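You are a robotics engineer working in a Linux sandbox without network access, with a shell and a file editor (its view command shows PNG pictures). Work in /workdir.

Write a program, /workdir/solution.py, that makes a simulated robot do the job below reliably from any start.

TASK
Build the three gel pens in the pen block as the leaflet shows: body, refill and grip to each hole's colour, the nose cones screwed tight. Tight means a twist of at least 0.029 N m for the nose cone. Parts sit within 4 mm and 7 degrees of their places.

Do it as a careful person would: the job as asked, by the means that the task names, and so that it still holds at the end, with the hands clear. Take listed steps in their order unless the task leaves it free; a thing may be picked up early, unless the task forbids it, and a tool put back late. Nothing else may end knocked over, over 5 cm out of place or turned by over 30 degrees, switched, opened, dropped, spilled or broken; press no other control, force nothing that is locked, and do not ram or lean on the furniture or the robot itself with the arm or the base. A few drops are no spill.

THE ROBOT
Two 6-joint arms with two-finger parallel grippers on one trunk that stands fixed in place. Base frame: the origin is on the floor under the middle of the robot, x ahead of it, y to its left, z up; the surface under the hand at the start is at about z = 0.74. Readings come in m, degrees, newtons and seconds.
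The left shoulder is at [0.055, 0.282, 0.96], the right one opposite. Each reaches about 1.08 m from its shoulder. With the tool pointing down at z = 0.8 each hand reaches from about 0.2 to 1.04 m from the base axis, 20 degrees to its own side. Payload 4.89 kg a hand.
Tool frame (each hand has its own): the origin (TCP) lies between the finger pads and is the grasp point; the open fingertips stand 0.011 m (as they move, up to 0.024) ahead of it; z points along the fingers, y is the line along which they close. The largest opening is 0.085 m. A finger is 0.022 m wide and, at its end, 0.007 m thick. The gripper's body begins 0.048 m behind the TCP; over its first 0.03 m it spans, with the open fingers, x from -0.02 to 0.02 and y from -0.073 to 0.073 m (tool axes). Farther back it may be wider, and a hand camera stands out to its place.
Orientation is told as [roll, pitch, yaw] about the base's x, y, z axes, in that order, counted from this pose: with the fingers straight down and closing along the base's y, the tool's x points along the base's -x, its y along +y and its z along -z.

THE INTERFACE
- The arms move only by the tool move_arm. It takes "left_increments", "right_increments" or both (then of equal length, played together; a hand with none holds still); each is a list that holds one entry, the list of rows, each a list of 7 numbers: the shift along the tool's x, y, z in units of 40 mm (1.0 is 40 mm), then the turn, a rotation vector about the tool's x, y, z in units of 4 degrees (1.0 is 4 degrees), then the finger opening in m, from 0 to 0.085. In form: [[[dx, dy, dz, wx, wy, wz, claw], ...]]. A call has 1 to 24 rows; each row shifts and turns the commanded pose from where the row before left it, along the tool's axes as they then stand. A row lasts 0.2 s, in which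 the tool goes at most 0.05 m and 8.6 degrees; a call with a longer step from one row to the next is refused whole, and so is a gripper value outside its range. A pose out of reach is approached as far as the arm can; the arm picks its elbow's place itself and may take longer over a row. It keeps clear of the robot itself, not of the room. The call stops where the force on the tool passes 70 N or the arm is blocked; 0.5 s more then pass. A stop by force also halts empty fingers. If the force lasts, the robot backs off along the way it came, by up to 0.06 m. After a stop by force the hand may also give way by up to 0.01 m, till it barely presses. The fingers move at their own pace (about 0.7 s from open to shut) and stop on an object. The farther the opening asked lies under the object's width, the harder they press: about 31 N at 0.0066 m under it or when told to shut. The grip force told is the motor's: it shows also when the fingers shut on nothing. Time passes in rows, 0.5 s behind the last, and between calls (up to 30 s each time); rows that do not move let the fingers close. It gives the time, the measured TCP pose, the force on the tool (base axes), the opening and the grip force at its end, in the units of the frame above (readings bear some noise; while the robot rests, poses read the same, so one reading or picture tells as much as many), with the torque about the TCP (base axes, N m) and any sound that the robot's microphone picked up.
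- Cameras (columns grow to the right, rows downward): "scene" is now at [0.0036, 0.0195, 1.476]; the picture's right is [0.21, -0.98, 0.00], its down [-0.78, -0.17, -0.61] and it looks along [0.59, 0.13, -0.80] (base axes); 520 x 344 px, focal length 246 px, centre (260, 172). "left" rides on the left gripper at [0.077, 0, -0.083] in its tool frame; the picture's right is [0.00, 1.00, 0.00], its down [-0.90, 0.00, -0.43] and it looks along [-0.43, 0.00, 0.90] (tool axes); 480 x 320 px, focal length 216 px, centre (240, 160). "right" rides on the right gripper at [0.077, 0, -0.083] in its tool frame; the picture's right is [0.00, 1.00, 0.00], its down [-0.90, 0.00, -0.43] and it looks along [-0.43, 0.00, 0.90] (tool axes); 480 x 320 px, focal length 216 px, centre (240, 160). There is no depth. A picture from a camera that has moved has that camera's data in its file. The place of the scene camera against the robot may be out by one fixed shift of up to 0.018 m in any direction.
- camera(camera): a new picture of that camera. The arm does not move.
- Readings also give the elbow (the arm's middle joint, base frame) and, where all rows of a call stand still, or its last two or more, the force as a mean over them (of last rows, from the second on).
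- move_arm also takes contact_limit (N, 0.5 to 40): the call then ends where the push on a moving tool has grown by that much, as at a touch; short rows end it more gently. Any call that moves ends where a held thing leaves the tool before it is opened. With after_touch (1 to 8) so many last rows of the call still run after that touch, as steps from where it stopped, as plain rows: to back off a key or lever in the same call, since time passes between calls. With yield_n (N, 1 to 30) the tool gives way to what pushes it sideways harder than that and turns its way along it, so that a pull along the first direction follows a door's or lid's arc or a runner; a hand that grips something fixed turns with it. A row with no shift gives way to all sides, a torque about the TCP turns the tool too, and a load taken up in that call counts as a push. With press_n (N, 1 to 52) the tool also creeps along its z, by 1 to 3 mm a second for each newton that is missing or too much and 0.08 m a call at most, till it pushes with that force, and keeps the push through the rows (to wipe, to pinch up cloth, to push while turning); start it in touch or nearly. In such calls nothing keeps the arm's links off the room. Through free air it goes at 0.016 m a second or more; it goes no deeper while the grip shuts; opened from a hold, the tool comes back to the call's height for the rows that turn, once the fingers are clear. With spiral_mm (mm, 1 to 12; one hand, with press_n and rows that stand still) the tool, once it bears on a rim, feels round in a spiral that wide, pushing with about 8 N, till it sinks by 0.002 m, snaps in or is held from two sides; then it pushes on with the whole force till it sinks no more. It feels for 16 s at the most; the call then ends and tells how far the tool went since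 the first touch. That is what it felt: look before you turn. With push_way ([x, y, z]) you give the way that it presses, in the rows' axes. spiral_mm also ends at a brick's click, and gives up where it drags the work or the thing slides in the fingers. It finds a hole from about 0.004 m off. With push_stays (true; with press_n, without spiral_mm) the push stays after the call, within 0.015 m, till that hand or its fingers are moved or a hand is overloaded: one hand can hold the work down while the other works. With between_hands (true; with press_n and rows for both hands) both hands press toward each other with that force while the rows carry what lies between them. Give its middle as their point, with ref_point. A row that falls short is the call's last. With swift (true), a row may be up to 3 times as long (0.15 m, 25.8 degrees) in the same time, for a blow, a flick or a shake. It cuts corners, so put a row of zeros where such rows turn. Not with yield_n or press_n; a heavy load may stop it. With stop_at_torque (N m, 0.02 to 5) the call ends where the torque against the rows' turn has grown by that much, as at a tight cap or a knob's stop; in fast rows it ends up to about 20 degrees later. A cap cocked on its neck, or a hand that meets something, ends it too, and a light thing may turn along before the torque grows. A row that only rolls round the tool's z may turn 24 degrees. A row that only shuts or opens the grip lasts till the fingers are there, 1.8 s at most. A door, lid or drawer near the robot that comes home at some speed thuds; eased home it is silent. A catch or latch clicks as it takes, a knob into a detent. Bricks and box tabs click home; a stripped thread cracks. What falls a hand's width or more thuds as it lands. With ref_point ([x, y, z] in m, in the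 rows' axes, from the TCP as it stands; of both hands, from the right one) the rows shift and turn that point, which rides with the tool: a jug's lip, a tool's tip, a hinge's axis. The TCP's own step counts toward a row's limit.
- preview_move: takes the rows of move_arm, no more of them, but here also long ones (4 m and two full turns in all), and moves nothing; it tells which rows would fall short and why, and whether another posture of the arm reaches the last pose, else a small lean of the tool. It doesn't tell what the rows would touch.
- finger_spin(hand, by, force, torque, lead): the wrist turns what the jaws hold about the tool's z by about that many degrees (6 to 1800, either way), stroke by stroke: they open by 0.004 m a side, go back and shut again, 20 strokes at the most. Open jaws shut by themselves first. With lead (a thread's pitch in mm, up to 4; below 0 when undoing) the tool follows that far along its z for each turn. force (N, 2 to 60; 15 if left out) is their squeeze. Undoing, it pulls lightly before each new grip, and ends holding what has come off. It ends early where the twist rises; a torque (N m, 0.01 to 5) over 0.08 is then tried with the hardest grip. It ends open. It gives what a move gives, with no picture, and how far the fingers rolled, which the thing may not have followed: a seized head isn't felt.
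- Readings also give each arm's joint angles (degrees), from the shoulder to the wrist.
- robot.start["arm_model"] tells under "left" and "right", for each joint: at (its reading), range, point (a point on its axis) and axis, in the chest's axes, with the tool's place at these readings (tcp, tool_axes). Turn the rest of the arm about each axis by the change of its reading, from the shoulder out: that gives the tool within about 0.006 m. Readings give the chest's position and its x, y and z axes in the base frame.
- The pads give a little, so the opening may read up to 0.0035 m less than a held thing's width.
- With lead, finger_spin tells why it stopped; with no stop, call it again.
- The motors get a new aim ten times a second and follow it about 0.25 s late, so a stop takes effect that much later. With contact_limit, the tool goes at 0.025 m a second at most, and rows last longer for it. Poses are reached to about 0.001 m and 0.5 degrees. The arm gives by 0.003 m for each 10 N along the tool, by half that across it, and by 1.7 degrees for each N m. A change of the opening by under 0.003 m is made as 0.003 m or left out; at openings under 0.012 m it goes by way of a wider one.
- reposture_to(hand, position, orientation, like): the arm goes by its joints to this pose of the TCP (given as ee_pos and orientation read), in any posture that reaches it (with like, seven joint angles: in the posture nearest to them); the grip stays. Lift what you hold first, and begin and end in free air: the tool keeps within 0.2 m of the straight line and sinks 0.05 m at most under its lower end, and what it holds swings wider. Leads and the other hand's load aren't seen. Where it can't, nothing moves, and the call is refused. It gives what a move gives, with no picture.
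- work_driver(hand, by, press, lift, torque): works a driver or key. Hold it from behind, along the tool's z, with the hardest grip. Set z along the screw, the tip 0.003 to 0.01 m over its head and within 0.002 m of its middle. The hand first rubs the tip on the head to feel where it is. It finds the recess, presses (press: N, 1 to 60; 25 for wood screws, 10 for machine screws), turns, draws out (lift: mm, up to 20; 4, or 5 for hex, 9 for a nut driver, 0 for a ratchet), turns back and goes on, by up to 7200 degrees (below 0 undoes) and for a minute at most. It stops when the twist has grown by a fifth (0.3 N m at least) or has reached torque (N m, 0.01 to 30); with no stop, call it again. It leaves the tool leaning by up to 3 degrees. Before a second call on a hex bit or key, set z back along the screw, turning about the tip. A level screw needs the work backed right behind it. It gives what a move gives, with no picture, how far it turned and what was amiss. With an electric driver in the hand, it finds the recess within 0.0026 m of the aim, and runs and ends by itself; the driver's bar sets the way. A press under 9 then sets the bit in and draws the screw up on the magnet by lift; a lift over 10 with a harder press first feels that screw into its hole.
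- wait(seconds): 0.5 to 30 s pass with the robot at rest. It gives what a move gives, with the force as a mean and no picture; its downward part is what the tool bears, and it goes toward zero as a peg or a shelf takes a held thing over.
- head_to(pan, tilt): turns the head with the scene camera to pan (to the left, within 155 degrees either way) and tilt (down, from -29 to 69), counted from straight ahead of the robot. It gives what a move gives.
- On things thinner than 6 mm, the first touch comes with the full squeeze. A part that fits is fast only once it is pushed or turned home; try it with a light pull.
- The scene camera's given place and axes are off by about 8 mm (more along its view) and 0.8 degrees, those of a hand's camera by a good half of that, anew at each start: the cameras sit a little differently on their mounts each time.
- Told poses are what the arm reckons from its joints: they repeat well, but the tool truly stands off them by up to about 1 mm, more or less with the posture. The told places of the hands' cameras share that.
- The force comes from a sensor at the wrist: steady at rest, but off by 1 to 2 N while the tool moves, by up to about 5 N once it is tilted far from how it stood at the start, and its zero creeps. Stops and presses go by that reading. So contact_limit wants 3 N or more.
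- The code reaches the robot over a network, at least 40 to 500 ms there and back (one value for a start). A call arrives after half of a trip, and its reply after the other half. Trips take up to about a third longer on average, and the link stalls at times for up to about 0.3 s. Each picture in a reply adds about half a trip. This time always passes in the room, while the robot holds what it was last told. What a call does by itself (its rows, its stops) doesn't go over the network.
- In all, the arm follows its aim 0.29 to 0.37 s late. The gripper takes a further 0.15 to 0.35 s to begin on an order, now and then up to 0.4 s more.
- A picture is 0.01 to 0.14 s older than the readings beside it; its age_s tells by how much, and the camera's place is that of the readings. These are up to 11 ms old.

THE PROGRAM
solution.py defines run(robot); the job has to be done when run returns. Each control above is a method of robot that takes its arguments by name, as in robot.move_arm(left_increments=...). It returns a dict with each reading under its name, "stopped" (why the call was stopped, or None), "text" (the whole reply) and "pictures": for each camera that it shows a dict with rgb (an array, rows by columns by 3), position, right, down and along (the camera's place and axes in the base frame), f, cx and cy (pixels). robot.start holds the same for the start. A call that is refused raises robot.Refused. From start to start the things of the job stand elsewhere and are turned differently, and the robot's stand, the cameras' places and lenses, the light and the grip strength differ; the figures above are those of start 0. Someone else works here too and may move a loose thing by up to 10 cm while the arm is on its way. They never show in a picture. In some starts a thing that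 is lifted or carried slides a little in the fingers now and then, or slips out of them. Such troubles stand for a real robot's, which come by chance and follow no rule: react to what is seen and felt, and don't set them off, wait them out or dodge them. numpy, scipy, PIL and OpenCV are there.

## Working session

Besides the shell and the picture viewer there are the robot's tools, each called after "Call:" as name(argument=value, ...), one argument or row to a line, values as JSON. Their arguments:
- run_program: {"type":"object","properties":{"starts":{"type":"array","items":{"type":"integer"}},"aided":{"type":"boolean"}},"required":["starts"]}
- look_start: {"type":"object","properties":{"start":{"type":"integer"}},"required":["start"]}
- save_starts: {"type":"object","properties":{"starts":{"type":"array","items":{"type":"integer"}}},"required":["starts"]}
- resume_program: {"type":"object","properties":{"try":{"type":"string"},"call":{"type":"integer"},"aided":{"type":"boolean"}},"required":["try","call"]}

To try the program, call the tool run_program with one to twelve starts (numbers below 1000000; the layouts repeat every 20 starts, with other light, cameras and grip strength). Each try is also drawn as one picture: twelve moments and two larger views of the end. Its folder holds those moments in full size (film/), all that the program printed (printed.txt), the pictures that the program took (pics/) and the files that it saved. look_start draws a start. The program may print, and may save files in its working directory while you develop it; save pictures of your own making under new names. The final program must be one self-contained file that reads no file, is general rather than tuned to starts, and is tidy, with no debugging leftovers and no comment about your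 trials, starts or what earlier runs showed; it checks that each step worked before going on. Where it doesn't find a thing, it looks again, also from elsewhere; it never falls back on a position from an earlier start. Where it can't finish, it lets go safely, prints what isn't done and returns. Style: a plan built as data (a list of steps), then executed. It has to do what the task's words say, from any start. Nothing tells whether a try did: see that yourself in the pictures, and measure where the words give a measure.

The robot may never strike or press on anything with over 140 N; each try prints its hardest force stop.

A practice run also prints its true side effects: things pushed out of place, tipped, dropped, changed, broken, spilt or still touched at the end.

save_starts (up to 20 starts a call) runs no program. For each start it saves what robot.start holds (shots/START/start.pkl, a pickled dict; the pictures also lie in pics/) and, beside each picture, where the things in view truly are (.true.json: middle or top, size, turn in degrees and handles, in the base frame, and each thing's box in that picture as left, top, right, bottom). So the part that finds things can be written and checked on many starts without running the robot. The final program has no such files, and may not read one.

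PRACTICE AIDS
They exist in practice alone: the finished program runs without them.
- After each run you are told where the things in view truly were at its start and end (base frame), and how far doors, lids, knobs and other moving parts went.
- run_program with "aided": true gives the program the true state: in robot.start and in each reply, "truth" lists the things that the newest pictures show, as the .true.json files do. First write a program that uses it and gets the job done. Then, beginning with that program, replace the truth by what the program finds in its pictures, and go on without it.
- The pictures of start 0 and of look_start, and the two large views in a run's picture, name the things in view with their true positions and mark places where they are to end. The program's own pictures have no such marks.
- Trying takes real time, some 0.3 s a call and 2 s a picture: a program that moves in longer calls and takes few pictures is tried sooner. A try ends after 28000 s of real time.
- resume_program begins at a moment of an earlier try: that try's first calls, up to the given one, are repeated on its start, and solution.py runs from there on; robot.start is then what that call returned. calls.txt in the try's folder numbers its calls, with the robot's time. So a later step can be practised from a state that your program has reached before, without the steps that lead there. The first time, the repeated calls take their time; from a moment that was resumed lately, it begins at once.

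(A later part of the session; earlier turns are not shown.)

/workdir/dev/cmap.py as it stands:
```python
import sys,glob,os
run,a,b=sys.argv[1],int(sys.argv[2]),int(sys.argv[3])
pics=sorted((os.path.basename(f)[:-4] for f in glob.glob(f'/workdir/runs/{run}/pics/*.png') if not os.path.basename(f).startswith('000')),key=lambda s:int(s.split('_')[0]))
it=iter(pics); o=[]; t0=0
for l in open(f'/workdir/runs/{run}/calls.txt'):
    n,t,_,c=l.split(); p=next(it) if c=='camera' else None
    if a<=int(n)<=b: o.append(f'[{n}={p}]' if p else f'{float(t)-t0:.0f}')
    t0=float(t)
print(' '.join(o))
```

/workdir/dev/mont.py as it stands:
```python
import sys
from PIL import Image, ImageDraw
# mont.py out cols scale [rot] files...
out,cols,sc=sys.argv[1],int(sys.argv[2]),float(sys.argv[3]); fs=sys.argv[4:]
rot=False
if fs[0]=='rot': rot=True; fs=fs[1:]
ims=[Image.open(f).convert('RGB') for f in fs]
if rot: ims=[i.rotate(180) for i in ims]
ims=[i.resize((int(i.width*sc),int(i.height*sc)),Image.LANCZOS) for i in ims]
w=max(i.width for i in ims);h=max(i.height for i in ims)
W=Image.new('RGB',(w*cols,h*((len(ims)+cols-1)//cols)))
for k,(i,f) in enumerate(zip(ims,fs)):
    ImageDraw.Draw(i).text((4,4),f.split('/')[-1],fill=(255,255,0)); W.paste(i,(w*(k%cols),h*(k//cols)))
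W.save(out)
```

View /tmp/ref035a.png

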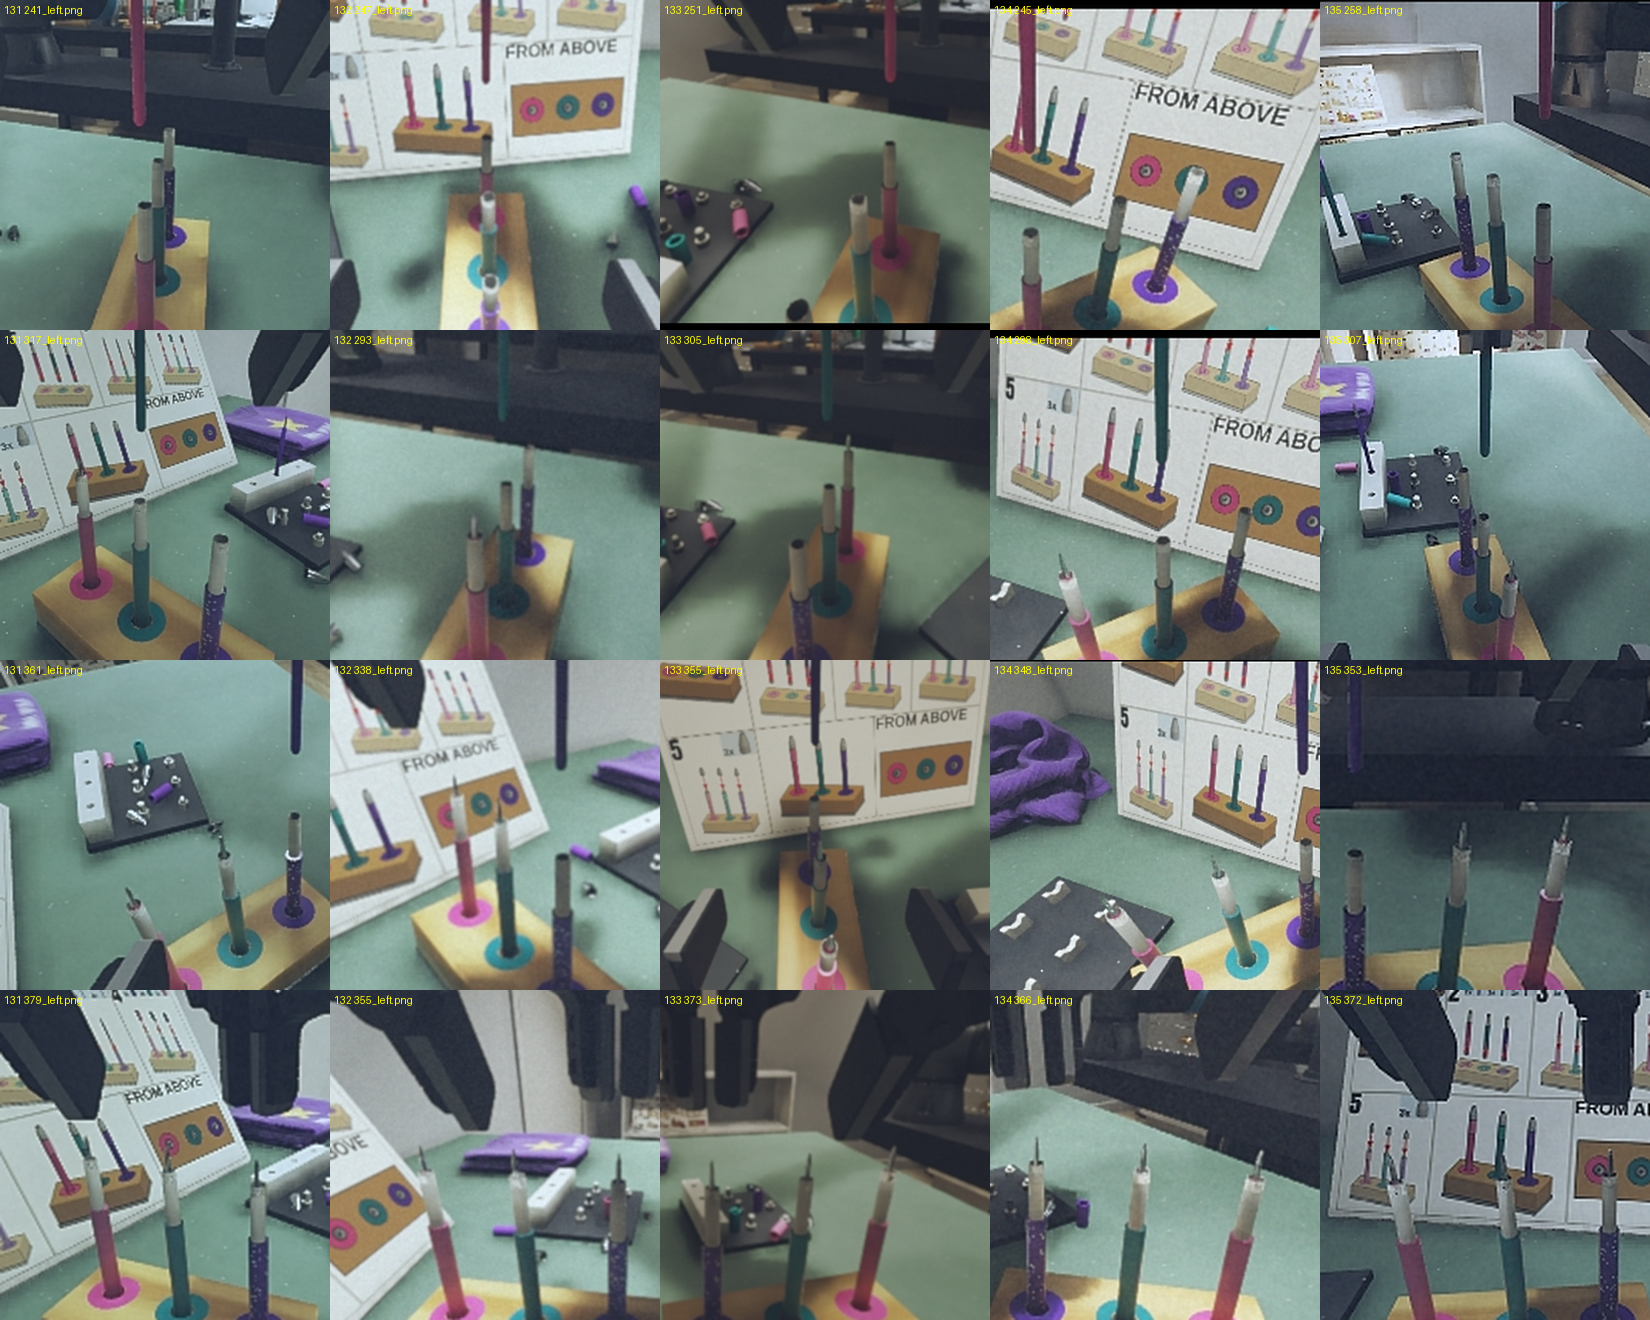

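View /tmp/ref035b.png

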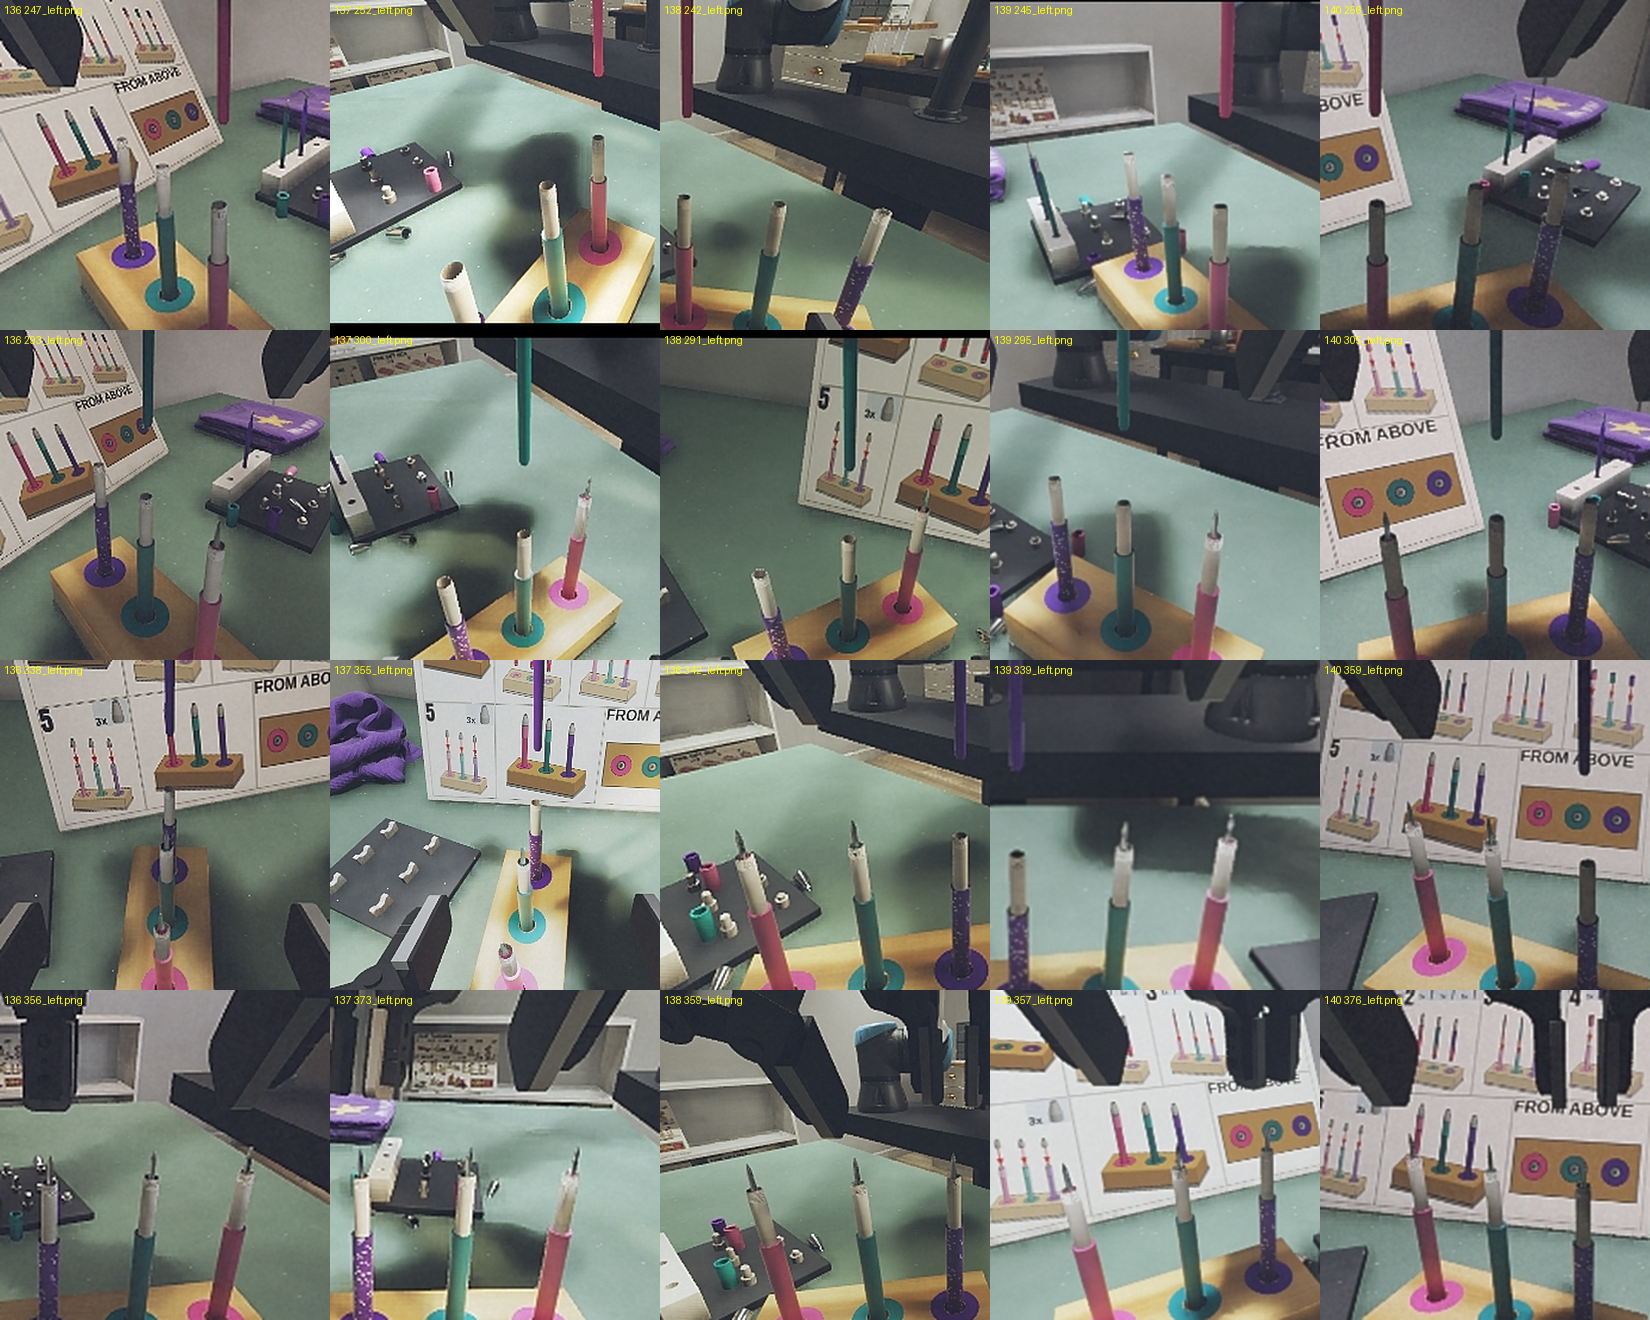

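Call:
run_program(
  starts=[141,142,143,144,145,146,147,148,149,150],
)

```text
start 141: the program ran to its end; ended at 4295 s after 1599 calls; force stops 0; side effects: none; picture: runs/036_start141/film.png
truly, at the start (base frame, m): pen block middle [0.545, 0.144, 0.761], turned -125.0 degrees; gel pen body middle [0.541, 0.402, 0.766], turned -153.0 degrees; gel refill middle [0.596, -0.126, 0.808], turned 94.0 degrees; pen grip middle [0.629, -0.085, 0.754], turned 114.0 degrees; gel pen body middle [0.582, 0.422, 0.766], turned -153.0 degrees; gel refill middle [0.591, -0.036, 0.808], turned 94.0 degrees; pen grip middle [0.529, -0.138, 0.764], turned 141.0 degrees; gel pen body middle [0.501, 0.382, 0.766], turned -153.0 degrees; gel refill middle [0.593, -0.081, 0.808], turned 94.0 degrees; pen grip middle [0.564, -0.089, 0.764], turned 124.0 degrees; nose cone middle [0.562, -0.132, 0.755], turned -15.0 degrees; nose cone middle [0.537, -0.024, 0.755], turned -25.0 degrees; nose cone middle [0.497, -0.017, 0.755], turned -105.0 degrees; gel pen leaflet middle [0.771, 0.131, 0.873], turned -93.0 degrees; folded purple t-shirt middle [0.73, -0.33, 0.771], turned -89.0 degrees; folded purple t-shirt middle [0.74, -0.326, 0.75], turned -91.0 degrees
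truly, at the end (base frame, m): pen block middle [0.545, 0.144, 0.761], turned -125.0 degrees; gel pen body middle [0.577, 0.189, 0.818], turned -115.0 degrees; pen grip middle [0.577, 0.189, 0.864], turned 102.0 degrees; gel pen body middle [0.545, 0.144, 0.818], turned 1.0 degrees; pen grip middle [0.545, 0.144, 0.864], turned 141.0 degrees; gel pen body middle [0.514, 0.098, 0.818], turned -30.0 degrees; pen grip middle [0.514, 0.098, 0.864], turned 123.0 degrees; nose cone middle [0.309, -0.145, 0.755], turned 36.0 degrees; nose cone middle [0.577, 0.189, 0.889], turned 159.0 degrees; pen rest middle [0.541, 0.402, 0.752], turned -63.0 degrees; pen parts board middle [0.261, -0.119, 0.76], turned -45.0 degrees
put a nose cone on the teal pen: the fingers met something on the way to the nose cone
put a nose cone on the teal pen: the fingers met something on the way to the nose cone
put a nose cone on the teal pen: the right arm was stopped on its way: stopped in row 3 (right hand): the held thing left the tool; the commanded pose is now the measured one
put a nose cone on the teal pen: the fingers met something on the way to the nose cone
put a nose cone on the teal pen: the fingers met something on the way to the nose cone
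put a nose cone on the teal pen: the fingers met something on the way to the nose cone
put a nose cone on the purple pen: the fingers met something on the way to the nose cone
put a nose cone on the purple pen: the fingers met something on the way to the nose cone
put a nose cone on the purple pen: the fingers met something on the way to the nose cone
put a nose cone on the purple pen: the fingers met something on the way to the nose cone
put a nose cone on the purple pen: the fingers met something on the way to the nose cone
put a nose cone on the purple pen: the fingers met something on the way to the nose cone
put a nose cone on the teal pen: the fingers met something on the way to the nose cone
put a nose cone on the teal pen: the nose cone keeps escaping a close look
put a nose cone on the teal pen: the fingers met something on the way to the nose cone
put a nose cone on the teal pen: the fingers met something on the way to the nose cone
put a nose cone on the teal pen: the fingers met something on the way to the nose cone
put a nose cone on the teal pen: the fingers met something on the way to the nose cone
put a nose cone on the purple pen: the fingers met something on the way to the nose cone
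put a nose cone on the purple pen: the fingers met something on the way to the nose cone
put a nose cone on the purple pen: the fingers met something on the way to the nose cone
put a nose cone on the purple pen: the fingers met something on the way to the nose cone
put a nose cone on the purple pen: the fingers met something on the way to the nose cone
put a nose cone on the purple pen: the fingers met something on the way to the nose cone
Not done: put a nose cone on the teal pen; screw the teal pen's nose cone tight; put a nose cone on the purple pen; screw the purple pen's nose cone tight

start 142: the program ran to its end; ended at 2377 s after 741 calls; force stops 0; side effects: none; picture: runs/036_start142/film.png
truly, at the start (base frame, m): pen block middle [0.529, 0.193, 0.761], turned 117.0 degrees; gel pen body middle [0.534, 0.408, 0.766], turned -176.0 degrees; gel refill middle [0.599, -0.074, 0.808], turned 92.0 degrees; pen grip middle [0.629, -0.095, 0.754], turned 164.0 degrees; gel pen body middle [0.579, 0.411, 0.766], turned -176.0 degrees; gel refill middle [0.596, 0.015, 0.808], turned 92.0 degrees; pen grip middle [0.573, 0.03, 0.764], turned -97.0 degrees; gel pen body middle [0.489, 0.406, 0.766], turned -176.0 degrees; gel refill middle [0.597, -0.03, 0.808], turned 92.0 degrees; pen grip middle [0.564, -0.001, 0.764], turned -78.0 degrees; nose cone middle [0.524, -0.119, 0.745], turned -29.0 degrees; nose cone middle [0.513, -0.008, 0.755], turned 31.0 degrees; pen rest middle [0.534, 0.409, 0.752], turned -86.0 degrees; purple t-shirt middle [0.723, 0.639, 0.773], its own corners (two of the hem, then the upper outer ends) [[0.708, 0.595, 0.741], [0.704, 0.65, 0.741], [0.704, 0.738, 0.741], [0.775, 0.594, 0.741]], the middle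 of its top edge [0.725, 0.669, 0.797], 19% lying open; folded purple t-shirt middle [0.73, -0.28, 0.771], turned -89.0 degrees; pen parts board middle [0.547, -0.031, 0.76], turned -88.0 degrees
truly, at the end (base frame, m): pen block middle [0.529, 0.194, 0.761], turned 117.0 degrees; gel pen body middle [0.554, 0.145, 0.818], turned 3.0 degrees; pen grip middle [0.554, 0.145, 0.864], turned -100.0 degrees; gel pen body middle [0.529, 0.194, 0.818], turned -113.0 degrees; pen grip middle [0.529, 0.194, 0.864], turned -156.0 degrees; gel pen body middle [0.504, 0.243, 0.818], turned -123.0 degrees; pen grip middle [0.504, 0.243, 0.864], turned -153.0 degrees; nose cone middle [0.554, 0.145, 0.889], turned -140.0 degrees; nose cone middle [0.529, 0.194, 0.889], turned 101.0 degrees; nose cone middle [0.504, 0.243, 0.889], turned 96.0 degrees; pen rest middle [0.534, 0.409, 0.752], turned -86.0 degrees
All three pens are built.

start 143: the program ran to its end; ended at 2265 s after 728 calls; force stops 0; side effects: none; picture: runs/036_start143/film.png
truly, at the start (base frame, m): pen block middle [0.587, 0.152, 0.761], turned -175.0 degrees; gel pen body middle [0.564, 0.37, 0.766], turned -167.0 degrees; gel refill middle [0.662, -0.09, 0.808], turned 101.0 degrees; pen grip middle [0.554, -0.1, 0.762], turned 71.0 degrees; gel pen body middle [0.608, 0.381, 0.766], turned -167.0 degrees; gel refill middle [0.644, -0.002, 0.808], turned 101.0 degrees; pen grip middle [0.537, -0.043, 0.764], turned -67.0 degrees; gel pen body middle [0.52, 0.36, 0.766], turned -167.0 degrees; gel refill middle [0.653, -0.046, 0.808], turned 101.0 degrees; pen grip middle [0.682, -0.041, 0.754], turned 129.0 degrees; nose cone middle [0.587, 0.068, 0.745], turned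 -155.0 degrees; nose cone middle [0.609, -0.071, 0.755], turned -38.0 degrees; nose cone middle [0.514, -0.016, 0.745], turned 101.0 degrees; gel pen leaflet middle [0.833, 0.179, 0.873], turned -87.0 degrees; pen parts board middle [0.604, -0.056, 0.76], turned -79.0 degrees; folded purple t-shirt middle [0.78, -0.33, 0.771], turned -89.0 degrees
truly, at the end (base frame, m): pen block middle [0.587, 0.153, 0.761], turned -176.0 degrees; gel pen body middle [0.642, 0.156, 0.818], turned -31.0 degrees; pen grip middle [0.642, 0.156, 0.864], turned -102.0 degrees; gel pen body middle [0.588, 0.152, 0.818], turned -1.0 degrees; pen grip middle [0.588, 0.153, 0.864], turned -74.0 degrees; gel pen body middle [0.533, 0.148, 0.818], turned -12.0 degrees; pen grip middle [0.533, 0.148, 0.864], turned 127.0 degrees; nose cone middle [0.642, 0.156, 0.889], turned -23.0 degrees; nose cone middle [0.533, 0.148, 0.889], turned 96.0 degrees; nose cone middle [0.588, 0.152, 0.889], turned 122.0 degrees; pen rest middle [0.564, 0.371, 0.752], turned -77.0 degrees
All three pens are built.

start 144: the program ran to its end; ended at 2274 s after 826 calls; force stops 0; side effects: none; picture: runs/036_start144/film.png
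truly, at the start (base frame, m): pen block middle [0.584, 0.187, 0.761], turned -178.0 degrees; gel pen body middle [0.535, 0.378, 0.766], turned -160.0 degrees; gel refill middle [0.671, -0.125, 0.808], turned 97.0 degrees; pen grip middle [0.625, -0.054, 0.764], turned -155.0 degrees; gel pen body middle [0.577, 0.393, 0.766], turned -160.0 degrees; gel refill middle [0.659, -0.036, 0.808], turned 97.0 degrees; pen grip middle [0.613, -0.002, 0.754], turned -140.0 degrees; gel pen body middle [0.492, 0.362, 0.766], turned -160.0 degrees; gel refill middle [0.665, -0.08, 0.808], turned 97.0 degrees; pen grip middle [0.521, -0.056, 0.754], turned 69.0 degrees; nose cone middle [0.582, -0.085, 0.755], turned -7.0 degrees; nose cone middle [0.718, -0.164, 0.745], turned -11.0 degrees; nose cone middle [0.562, 0.007, 0.745], turned -100.0 degrees; pen parts board middle [0.615, -0.087, 0.76], turned -83.0 degrees; pen rest middle [0.534, 0.378, 0.752], turned -70.0 degrees; gel pen leaflet middle [0.866, 0.083, 0.873], turned -81.0 degrees
truly, at the end (base frame, m): pen block middle [0.585, 0.187, 0.761], turned -178.0 degrees; gel pen body middle [0.639, 0.189, 0.818], turned -117.0 degrees; pen grip middle [0.639, 0.189, 0.864], turned -152.0 degrees; gel pen body middle [0.584, 0.187, 0.818], turned 1.0 degrees; pen grip middle [0.583, 0.187, 0.864], turned -147.0 degrees; gel pen body middle [0.53, 0.184, 0.818], turned -102.0 degrees; pen grip middle [0.53, 0.184, 0.864], turned 85.0 degrees; nose cone middle [0.53, 0.184, 0.889], turned 103.0 degrees; nose cone middle [0.639, 0.189, 0.889], turned -14.0 degrees; nose cone middle [0.584, 0.187, 0.889], turned 33.0 degrees; pen rest middle [0.533, 0.377, 0.752], turned -70.0 degrees
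Putting on the grip: the grip slipped out of the right hand
put on the teal grip: the grip slipped out of the right hand
All three pens are built.

start 145: the program ran to its end; ended at 2329 s after 810 calls; force stops 0; side effects: none; picture: runs/036_start145/film.png
truly, at the start (base frame, m): pen block middle [0.535, 0.168, 0.761], turned 132.0 degrees; gel pen body middle [0.603, 0.4, 0.766], turned 162.0 degrees; gel refill middle [0.646, -0.142, 0.808], turned 84.0 degrees; pen grip middle [0.621, -0.11, 0.764], turned -129.0 degrees; gel pen body middle [0.646, 0.386, 0.766], turned 162.0 degrees; gel refill middle [0.656, -0.052, 0.808], turned 84.0 degrees; pen grip middle [0.532, -0.03, 0.754], turned -59.0 degrees; gel pen body middle [0.56, 0.414, 0.766], turned 162.0 degrees; gel refill middle [0.651, -0.097, 0.808], turned 84.0 degrees; pen grip middle [0.601, -0.018, 0.764], turned -51.0 degrees; nose cone middle [0.599, -0.077, 0.755], turned -33.0 degrees; nose cone middle [0.639, -0.208, 0.745], turned -130.0 degrees; nose cone middle [0.598, -0.177, 0.749], turned 165.0 degrees; gel pen leaflet middle [0.865, 0.162, 0.873], turned -100.0 degrees; folded purple t-shirt middle [0.78, -0.33, 0.771], turned -89.0 degrees; pen parts board middle [0.601, -0.092, 0.76], turned -96.0 degrees
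truly, at the end (base frame, m): pen block middle [0.535, 0.168, 0.761], turned 132.0 degrees; gel pen body middle [0.572, 0.127, 0.818], turned 8.0 degrees; pen grip middle [0.572, 0.127, 0.864], turned -117.0 degrees; gel pen body middle [0.535, 0.168, 0.818], turned -120.0 degrees; pen grip middle [0.535, 0.168, 0.864], turned -64.0 degrees; gel pen body middle [0.498, 0.209, 0.818], turned -112.0 degrees; pen grip middle [0.498, 0.209, 0.864], turned -3.0 degrees; nose cone middle [0.535, 0.168, 0.889], turned 105.0 degrees; nose cone middle [0.572, 0.127, 0.889], turned 31.0 degrees; nose cone middle [0.498, 0.209, 0.889], turned -14.0 degrees; pen rest middle [0.603, 0.4, 0.752], turned -108.0 degrees
put a nose cone on the teal pen: the fingers met something on the way to the nose cone
All three pens are built.

start 146: the program ran to its end; ended at 2628 s after 889 calls; force stops 0; side effects: none; picture: runs/036_start146/film.png
truly, at the start (base frame, m): pen block middle [0.59, 0.144, 0.761], turned 76.0 degrees; gel pen body middle [0.54, 0.358, 0.766], turned 156.0 degrees; gel refill middle [0.602, -0.104, 0.808], turned 93.0 degrees; pen grip middle [0.517, 0.009, 0.764], turned -122.0 degrees; gel pen body middle [0.581, 0.34, 0.766], turned 156.0 degrees; gel refill middle [0.598, -0.014, 0.808], turned 93.0 degrees; pen grip middle [0.626, -0.07, 0.754], turned -35.0 degrees; gel pen body middle [0.499, 0.376, 0.766], turned 156.0 degrees; gel refill middle [0.6, -0.059, 0.808], turned 93.0 degrees; pen grip middle [0.498, -0.166, 0.746], turned -174.0 degrees; nose cone middle [0.624, -0.03, 0.75], turned 93.0 degrees; nose cone middle [0.561, -0.144, 0.75], turned 155.0 degrees; folded purple t-shirt middle [0.73, -0.33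, 0.771], turned -89.0 degrees; pen rest middle [0.54, 0.359, 0.752], turned -114.0 degrees; folded purple t-shirt middle [0.74, -0.326, 0.75], turned -91.0 degrees; gel pen leaflet middle [0.785, 0.059, 0.873], turned -96.0 degrees
truly, at the end (base frame, m): pen block middle [0.59, 0.144, 0.761], turned 77.0 degrees; gel pen body middle [0.577, 0.093, 0.818], turned 9.0 degrees; pen grip middle [0.577, 0.095, 0.864], turned -63.0 degrees; gel pen body middle [0.59, 0.144, 0.818], turned -11.0 degrees; pen grip middle [0.59, 0.144, 0.864], turned 52.0 degrees; gel pen body middle [0.602, 0.197, 0.818], turned -122.0 degrees; pen grip middle [0.603, 0.197, 0.864], turned 124.0 degrees; nose cone middle [0.602, 0.197, 0.889], turned -86.0 degrees; nose cone middle [0.577, 0.096, 0.889], turned -67.0 degrees; nose cone middle [0.59, 0.144, 0.889], turned -176.0 degrees; pen rest middle [0.54, 0.359, 0.752], turned -114.0 degrees; folded purple t-shirt middle [0.73, -0.33, 0.771], turned -89.0 degrees
Putting on the grip: the grip does not go in
put a nose cone on the purple pen: the nose cone is not seen on its pen
All three pens are built.

start 147: the program ran to its end; ended at 2365 s after 769 calls; force stops 0; side effects: none; picture: runs/036_start147/film.png
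truly, at the start (base frame, m): pen block middle [0.647, 0.173, 0.761], turned 48.0 degrees; gel pen body middle [0.589, 0.384, 0.766], turned 171.0 degrees; gel refill middle [0.707, -0.093, 0.808], turned 85.0 degrees; pen grip middle [0.609, 0.061, 0.746], turned 173.0 degrees; gel pen body middle [0.633, 0.377, 0.766], turned 171.0 degrees; gel refill middle [0.715, -0.003, 0.808], turned 85.0 degrees; pen grip middle [0.623, -0.133, 0.746], turned -3.0 degrees; gel pen body middle [0.545, 0.392, 0.766], turned 171.0 degrees; pen grip middle [0.609, -0.072, 0.764], turned 0.0 degrees; nose cone middle [0.69, 0.016, 0.755], turned -169.0 degrees; nose cone middle [0.58, -0.046, 0.745], turned -136.0 degrees; nose cone middle [0.66, 0.04, 0.75], turned 175.0 degrees; pen rest middle [0.589, 0.385, 0.752], turned -99.0 degrees; gel pen leaflet middle [0.909, 0.203, 0.873], turned -94.0 degrees; purple t-shirt middle [0.823, 0.639, 0.773], its own corners (two of the hem, then the upper outer ends) [[0.808, 0.595, 0.741], [0.804, 0.65, 0.741], [0.804, 0.738, 0.741], [0.875, 0.594, 0.741]], the middle of its top edge [0.825, 0.669, 0.797], 19% lying open; pen parts board middle [0.661, -0.044, 0.76], turned -95.0 degrees
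truly, at the end (base frame, m): pen block middle [0.647, 0.174, 0.761], turned 47.0 degrees; gel pen body middle [0.61, 0.134, 0.818], turned 1.0 degrees; pen grip middle [0.611, 0.134, 0.864], turned 73.0 degrees; gel pen body middle [0.647, 0.175, 0.818], turned -114.0 degrees; pen grip middle [0.647, 0.175, 0.864], turned 170.0 degrees; gel pen body middle [0.685, 0.214, 0.818], turned -126.0 degrees; pen grip middle [0.685, 0.214, 0.864], turned 141.0 degrees; nose cone middle [0.647, 0.175, 0.889], turned 13.0 degrees; nose cone middle [0.685, 0.214, 0.889], turned 71.0 degrees; nose cone middle [0.61, 0.134, 0.889], turned 102.0 degrees; pen rest middle [0.589, 0.385, 0.752], turned -99.0 degrees
All three pens are built.

start 148: the program ran to its end; ended at 2619 s after 930 calls; force stops 0; side effects: none; picture: runs/036_start148/film.png
truly, at the start (base frame, m): pen block middle [0.61, 0.132, 0.761], turned -131.0 degrees; gel pen body middle [0.602, 0.4, 0.766], turned -178.0 degrees; gel refill middle [0.648, -0.113, 0.808], turned 91.0 degrees; pen grip middle [0.68, -0.093, 0.754], turned -124.0 degrees; gel pen body middle [0.647, 0.402, 0.766], turned -178.0 degrees; gel refill middle [0.646, -0.023, 0.808], turned 91.0 degrees; pen grip middle [0.592, -0.141, 0.764], turned 158.0 degrees; gel pen body middle [0.557, 0.398, 0.766], turned -178.0 degrees; gel refill middle [0.647, -0.068, 0.808], turned 91.0 degrees; pen grip middle [0.672, 0.008, 0.754], turned -160.0 degrees; nose cone middle [0.628, 0.015, 0.745], turned -100.0 degrees; nose cone middle [0.508, -0.044, 0.745], turned 3.0 degrees; nose cone middle [0.524, 0.017, 0.745], turned -100.0 degrees; folded purple t-shirt middle [0.78, -0.33, 0.771], turned -89.0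 degrees; folded purple t-shirt middle [0.79, -0.326, 0.75], turned -91.0 degrees; pen parts board middle [0.597, -0.069, 0.76], turned -89.0 degrees
truly, at the end (base frame, m): pen block middle [0.609, 0.132, 0.761], turned -131.0 degrees; gel pen body middle [0.645, 0.173, 0.818], turned -117.0 degrees; pen grip middle [0.646, 0.173, 0.864], turned -96.0 degrees; gel pen body middle [0.609, 0.131, 0.818], turned -5.0 degrees; pen grip middle [0.609, 0.131, 0.864], turned 150.0 degrees; gel pen body middle [0.573, 0.09, 0.818], turned -3.0 degrees; pen grip middle [0.573, 0.09, 0.864], turned -154.0 degrees; nose cone middle [0.609, 0.131, 0.889], turned -175.0 degrees; nose cone middle [0.573, 0.09, 0.889], turned -101.0 degrees; nose cone middle [0.645, 0.173, 0.889], turned -114.0 degrees; pen rest middle [0.601, 0.4, 0.752], turned -88.0 degrees
Putting on the grip: the grip does not go in
put a nose cone on the pink pen: the nose cone slipped out of the right hand
put a nose cone on the teal pen: the nose cone is not seen on its pen
All three pens are built.

start 149: the program ran to its end; ended at 2360 s after 811 calls; force stops 0; side effects: none; picture: runs/036_start149/film.png
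truly, at the start (base frame, m): pen block middle [0.607, 0.14, 0.761], turned -168.0 degrees; gel pen body middle [0.625, 0.372, 0.766], turned -170.0 degrees; gel refill middle [0.716, -0.131, 0.808], turned 91.0 degrees; pen grip middle [0.576, -0.073, 0.746], turned -83.0 degrees; gel pen body middle [0.669, 0.379, 0.766], turned -170.0 degrees; gel refill middle [0.714, -0.041, 0.808], turned 91.0 degrees; pen grip middle [0.678, -0.119, 0.764], turned -102.0 degrees; gel pen body middle [0.581, 0.364, 0.766], turned -170.0 degrees; gel refill middle [0.715, -0.086, 0.808], turned 91.0 degrees; pen grip middle [0.742, -0.092, 0.754], turned -10.0 degrees; nose cone middle [0.659, -0.012, 0.755], turned 117.0 degrees; nose cone middle [0.733, -0.003, 0.745], turned 41.0 degrees; nose cone middle [0.631, -0.179, 0.745], turned 45.0 degrees; pen rest middle [0.625, 0.372, 0.752], turned -80.0 degrees; gel pen leaflet middle [0.919, 0.175, 0.873], turned -73.0 degrees; folded purple t-shirt middle [0.83, -0.33, 0.771], turned -89.0 degrees
truly, at the end (base frame, m): pen block middle [0.606, 0.14, 0.761], turned -168.0 degrees; gel pen body middle [0.66, 0.15, 0.818], turned -34.0 degrees; pen grip middle [0.66, 0.15, 0.864], turned 119.0 degrees; gel pen body middle [0.605, 0.14, 0.818], turned -44.0 degrees; pen grip middle [0.605, 0.14, 0.864], turned -85.0 degrees; gel pen body middle [0.552, 0.128, 0.818], turned -5.0 degrees; pen grip middle [0.551, 0.128, 0.864], turned -12.0 degrees; nose cone middle [0.605, 0.14, 0.889], turned 100.0 degrees; nose cone middle [0.552, 0.128, 0.889], turned 88.0 degrees; nose cone middle [0.66, 0.15, 0.889], turned -57.0 degrees; pen rest middle [0.625, 0.372, 0.752], turned -80.0 degrees
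Putting on the body: the body slipped out of the left hand
put in the teal body: the body slipped out of the left hand
Putting on the nose cone: the nose cone does not go in
All three pens are built.

start 150: the program ran to its end; ended at 2167 s after 752 calls; force stops 0; side effects: none; picture: runs/036_start150/film.png
truly, at the start (base frame, m): pen block middle [0.511, 0.121, 0.761], turned -52.0 degrees; gel pen body middle [0.486, 0.375, 0.766], turned -147.0 degrees; gel refill middle [0.6, -0.125, 0.808], turned 90.0 degrees; pen grip middle [0.563, -0.104, 0.764], turned 33.0 degrees; gel pen body middle [0.524, 0.4, 0.766], turned -147.0 degrees; gel refill middle [0.6, -0.035, 0.808], turned 90.0 degrees; pen grip middle [0.56, -0.017, 0.764], turned -21.0 degrees; gel pen body middle [0.448, 0.351, 0.766], turned -147.0 degrees; gel refill middle [0.6, -0.08, 0.808], turned 90.0 degrees; pen grip middle [0.63, -0.118, 0.754], turned -52.0 degrees; nose cone middle [0.531, -0.053, 0.755], turned -79.0 degrees; nose cone middle [0.584, -0.195, 0.745], turned -147.0 degrees; nose cone middle [0.51, -0.057, 0.756], turned 73.0 degrees; gel pen leaflet middle [0.783, 0.227, 0.873], turned -98.0 degrees; folded purple t-shirt middle [0.73, -0.33, 0.771], turned -89.0 degrees; folded purple t-shirt middle [0.74, -0.326, 0.75], turned -91.0 degrees
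truly, at the end (base frame, m): pen block middle [0.511, 0.121, 0.761], turned -52.0 degrees; gel pen body middle [0.478, 0.164, 0.818], turned -115.0 degrees; pen grip middle [0.479, 0.164, 0.864], turned 109.0 degrees; gel pen body middle [0.511, 0.121, 0.818], turned -137.0 degrees; pen grip middle [0.511, 0.121, 0.864], turned -90.0 degrees; gel pen body middle [0.545, 0.077, 0.818], turned -147.0 degrees; gel refill middle [0.546, 0.077, 0.843], turned 105.0 degrees; pen grip middle [0.546, 0.078, 0.864], turned 68.0 degrees; nose cone middle [0.478, 0.164, 0.889], turned 45.0 degrees; nose cone middle [0.511, 0.121, 0.889], turned -160.0 degrees; pen rest middle [0.486, 0.376, 0.752], turned -57.0 degrees
All three pens are built.
```

View /workdir/runs/036_start150/film.png

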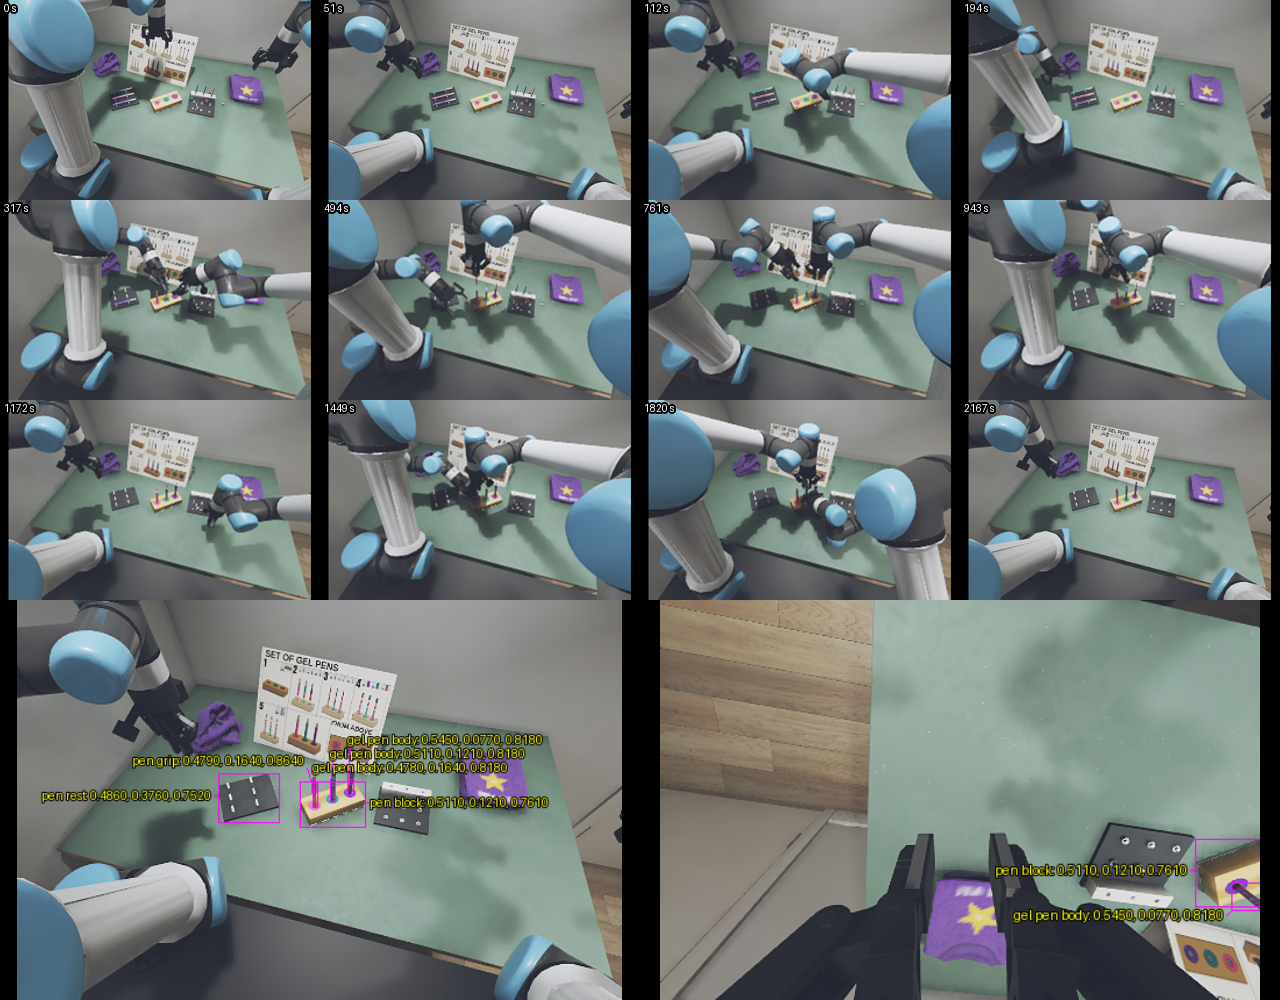

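View /workdir/runs/036_start141/film.png

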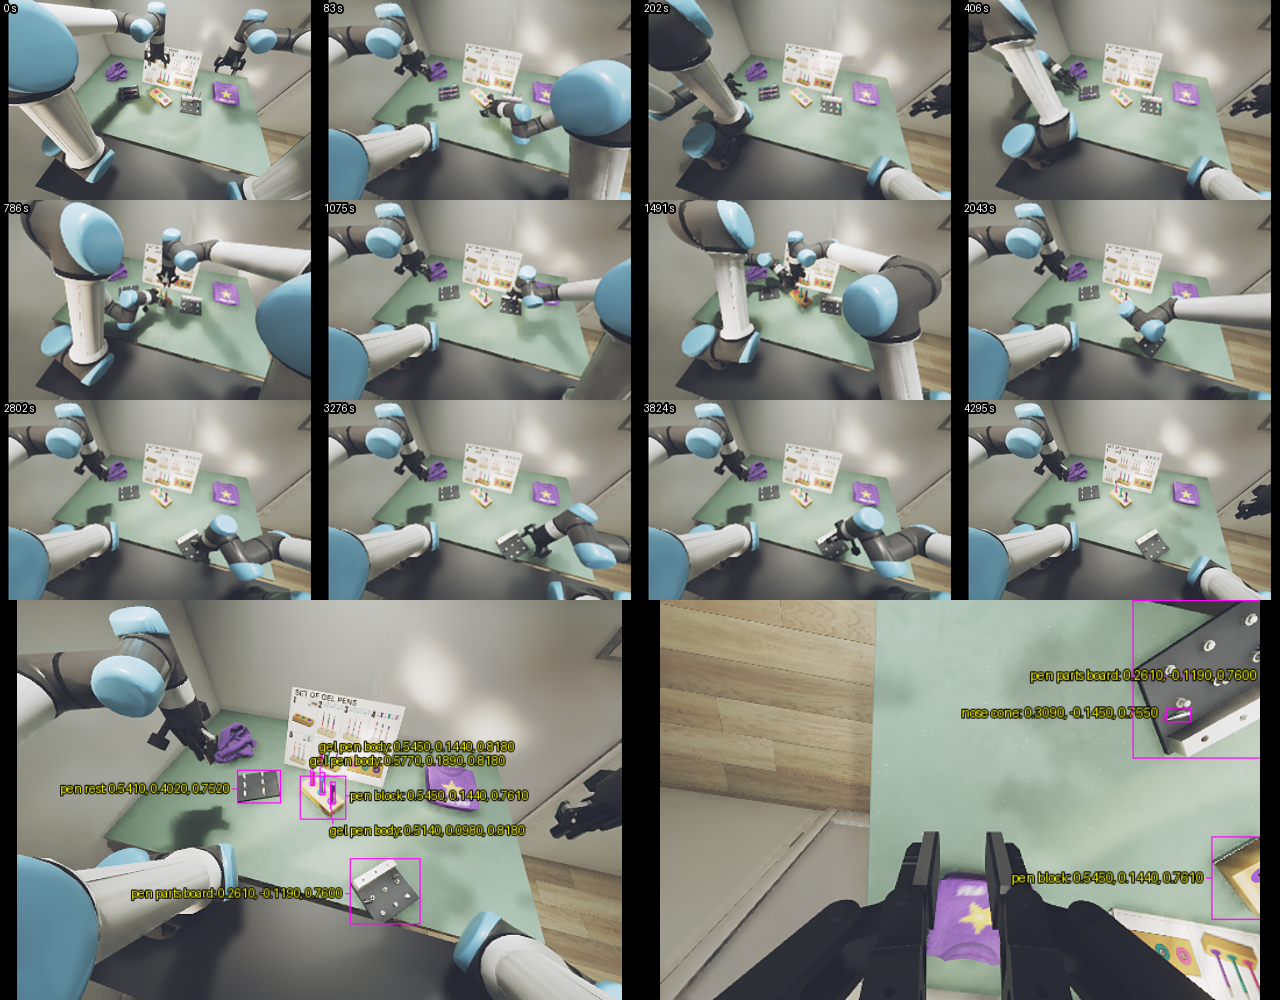

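```bash
cd /workdir; grep -c finger_spin runs/036_start1*/calls.txt; grep finger_spin runs/036_start150/calls.txt runs/036_start141/calls.txt;  python3 dev/cmap.py 036_start141 560 800
```

```text
runs/036_start141/calls.txt:4
runs/036_start142/calls.txt:12
runs/036_start143/calls.txt:12
runs/036_start144/calls.txt:12
runs/036_start145/calls.txt:12
runs/036_start146/calls.txt:12
runs/036_start147/calls.txt:12
runs/036_start148/calls.txt:12
runs/036_start149/calls.txt:12
runs/036_start150/calls.txt:12
runs/036_start150/calls.txt:539 1375.9 s finger_spin
runs/036_start150/calls.txt:541 1408.6 s finger_spin
runs/036_start150/calls.txt:543 1447.6 s finger_spin
runs/036_start150/calls.txt:548 1466.6 s finger_spin
runs/036_start150/calls.txt:649 1748.3 s finger_spin
runs/036_start150/calls.txt:651 1780.6 s finger_spin
runs/036_start150/calls.txt:653 1819.8 s finger_spin
runs/036_start150/calls.txt:658 1839.1 s finger_spin
runs/036_start150/calls.txt:733 2052.8 s finger_spin
runs/036_start150/calls.txt:735 2085.9 s finger_spin
runs/036_start150/calls.txt:737 2124.4 s finger_spin
runs/036_start150/calls.txt:742 2143.6 s finger_spin
runs/036_start141/calls.txt:542 1415.9 s finger_spin
runs/036_start141/calls.txt:544 1447.4 s finger_spin
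runs/036_start141/calls.txt:546 1485.3 s finger_spin
runs/036_start141/calls.txt:551 1504.6 s finger_spin
3 [561=619_right] 5 [563=621_right] 6 6 1 [567=625_right] 2 3 [570=628_right] 4 [572=630_right] 6 3 [575=633_right] 8 6 2 2 2 2 3 3 2 1 1 2 2 3 [590=649_right] 5 [592=651_right] 4 [594=653_right] 5 [596=655_right] 5 [598=657_right] 5 [600=659_right] 7 [602=661_right] 6 2 [605=664_right] 5 [607=666_right] 4 [609=668_right] 5 [611=671_right] 5 [613=673_right] 9 [615=675_right] 5 [617=677_right] 4 [619=679_right] 6 4 [622=682_right] 5 [624=684_right] 4 [626=686_right] 8 [628=688_right] 6 1 [631=691_right] 4 [633=693_right] 4 [635=695_right] 5 [637=697_right] 6 3 [640=700_right] 7 4 2 2 2 4 2 4 [649=710_right] 5 [651=712_right] 4 [653=714_right] 4 [655=716_right] 5 [657=718_right] 5 [659=720_right] 10 3 2 2 2 4 2 5 [668=729_right] 4 [670=731_right] 5 [672=733_right] 2 4 [675=736_right] 3 3 [678=739_right] 5 [680=742_right] 9 [682=744_right] 5 [684=746_right] 3 [686=748_right] 5 [688=750_right] 4 [690=752_right] 4 [692=754_right] 8 2 5 2 5 [698=760_right] 3 [700=762_right] 4 [702=764_right] 3 [704=766_right] 5 [706=768_right] 3 [708=770_right] 8 [710=772_right] 4 [712=774_right] 6 4 [715=777_right] 6 [717=780_right] 3 [719=782_right] 6 2 [722=785_right] 9 [724=787_right] 2 [726=789_right] 5 [728=791_right] 6 1 [731=794_right] 6 [733=796_right] 3 [735=798_right] 6 [737=800_right] 3 [739=802_right] 2 [741=804_right] 4 [743=806_right] 4 [745=808_right] 6 5 [748=811_right] 8 4 2 2 2 4 2 4 [757=821_right] 2 [759=823_right] 6 2 [762=826_right] 5 [764=828_right] 6 [766=830_right] 6 4 [769=833_right] 9 [771=835_right] 2 [773=837_right] 4 [775=839_right] 6 1 [778=842_right] 6 [780=844_right] 3 [782=846_right] 6 [784=848_right] 2 [786=850_right] 6 2 [789=853_right] 5 [791=855_right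] 6 [793=857_right] 6 4 [796=860_right] 9 1 [799=864_right] 2
```

```bash
cd /workdir && P=runs/036_start141/pics; python3 dev/mont.py /tmp/m.png 4 0.9 $P/619_right.png $P/621_right.png $P/625_right.png $P/628_right.png $P/630_right.png $P/633_right.png $P/649_right.png $P/651_right.png $P/653_right.png $P/655_right.png $P/657_right.png $P/659_right.png $P/661_right.png $P/664_right.png $P/666_right.png $P/668_right.png; for k in 633 649 651 653; do cat $P/${k}_right.json; echo; done; sed -n 570,592p runs/036_start141/calls.txt; Q=runs/036_start150/pics; python3 dev/mont.py /tmp/m2.png 2 1.4 $(ls $Q/*.png | sort -t/ -k4 -n | tail -4)
```

```text
{"position": [0.6251, -0.2409, 0.909], "right": [-0.8669, -0.4985, -0.0013], "down": [-0.3171, 0.5494, 0.7731], "along": [-0.3846, 0.6705, -0.6343], "f": 215.7, "cx": 240.0, "cy": 160.0, "age_s": 0.115}
{"position": [0.394, -0.0587, 0.945], "right": [-0.8636, 0.5041, -0.0002], "down": [0.4973, 0.8518, -0.1652], "along": [-0.0831, -0.1427, -0.9863], "f": 215.7, "cx": 240.0, "cy": 160.0, "age_s": 0.094}
{"position": [0.449, -0.1947, 0.9201], "right": [0.6437, 0.7652, -0.0032], "down": [0.6958, -0.5871, -0.4135], "along": [-0.3183, 0.264, -0.9105], "f": 215.7, "cx": 240.0, "cy": 160.0, "age_s": 0.112}
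{"position": [0.2317, -0.1204, 0.913], "right": [0.0012, 1.0, -0.0017], "down": [0.6348, 0.0006, 0.7726], "along": [0.7726, -0.0021, -0.6348], "f": 215.7, "cx": 240.0, "cy": 160.0, "age_s": 0.107}
570 1548.8 s camera
571 1552.6 s move_arm
572 1552.8 s camera
573 1558.8 s move_arm
574 1561.7 s move_arm
575 1561.9 s camera
576 1570.2 s move_arm
577 1575.7 s move_arm
578 1578.0 s move_arm
579 1580.5 s move_arm
580 1582.0 s move_arm
581 1584.2 s move_arm
582 1587.2 s move_arm
583 1590.4 s move_arm
584 1592.5 s move_arm
585 1593.5 s move_arm
586 1594.8 s move_arm
587 1597.0 s move_arm
588 1598.8 s move_arm
589 1601.4 s move_arm
590 1601.6 s camera
591 1606.3 s move_arm
592 1606.5 s camera
```

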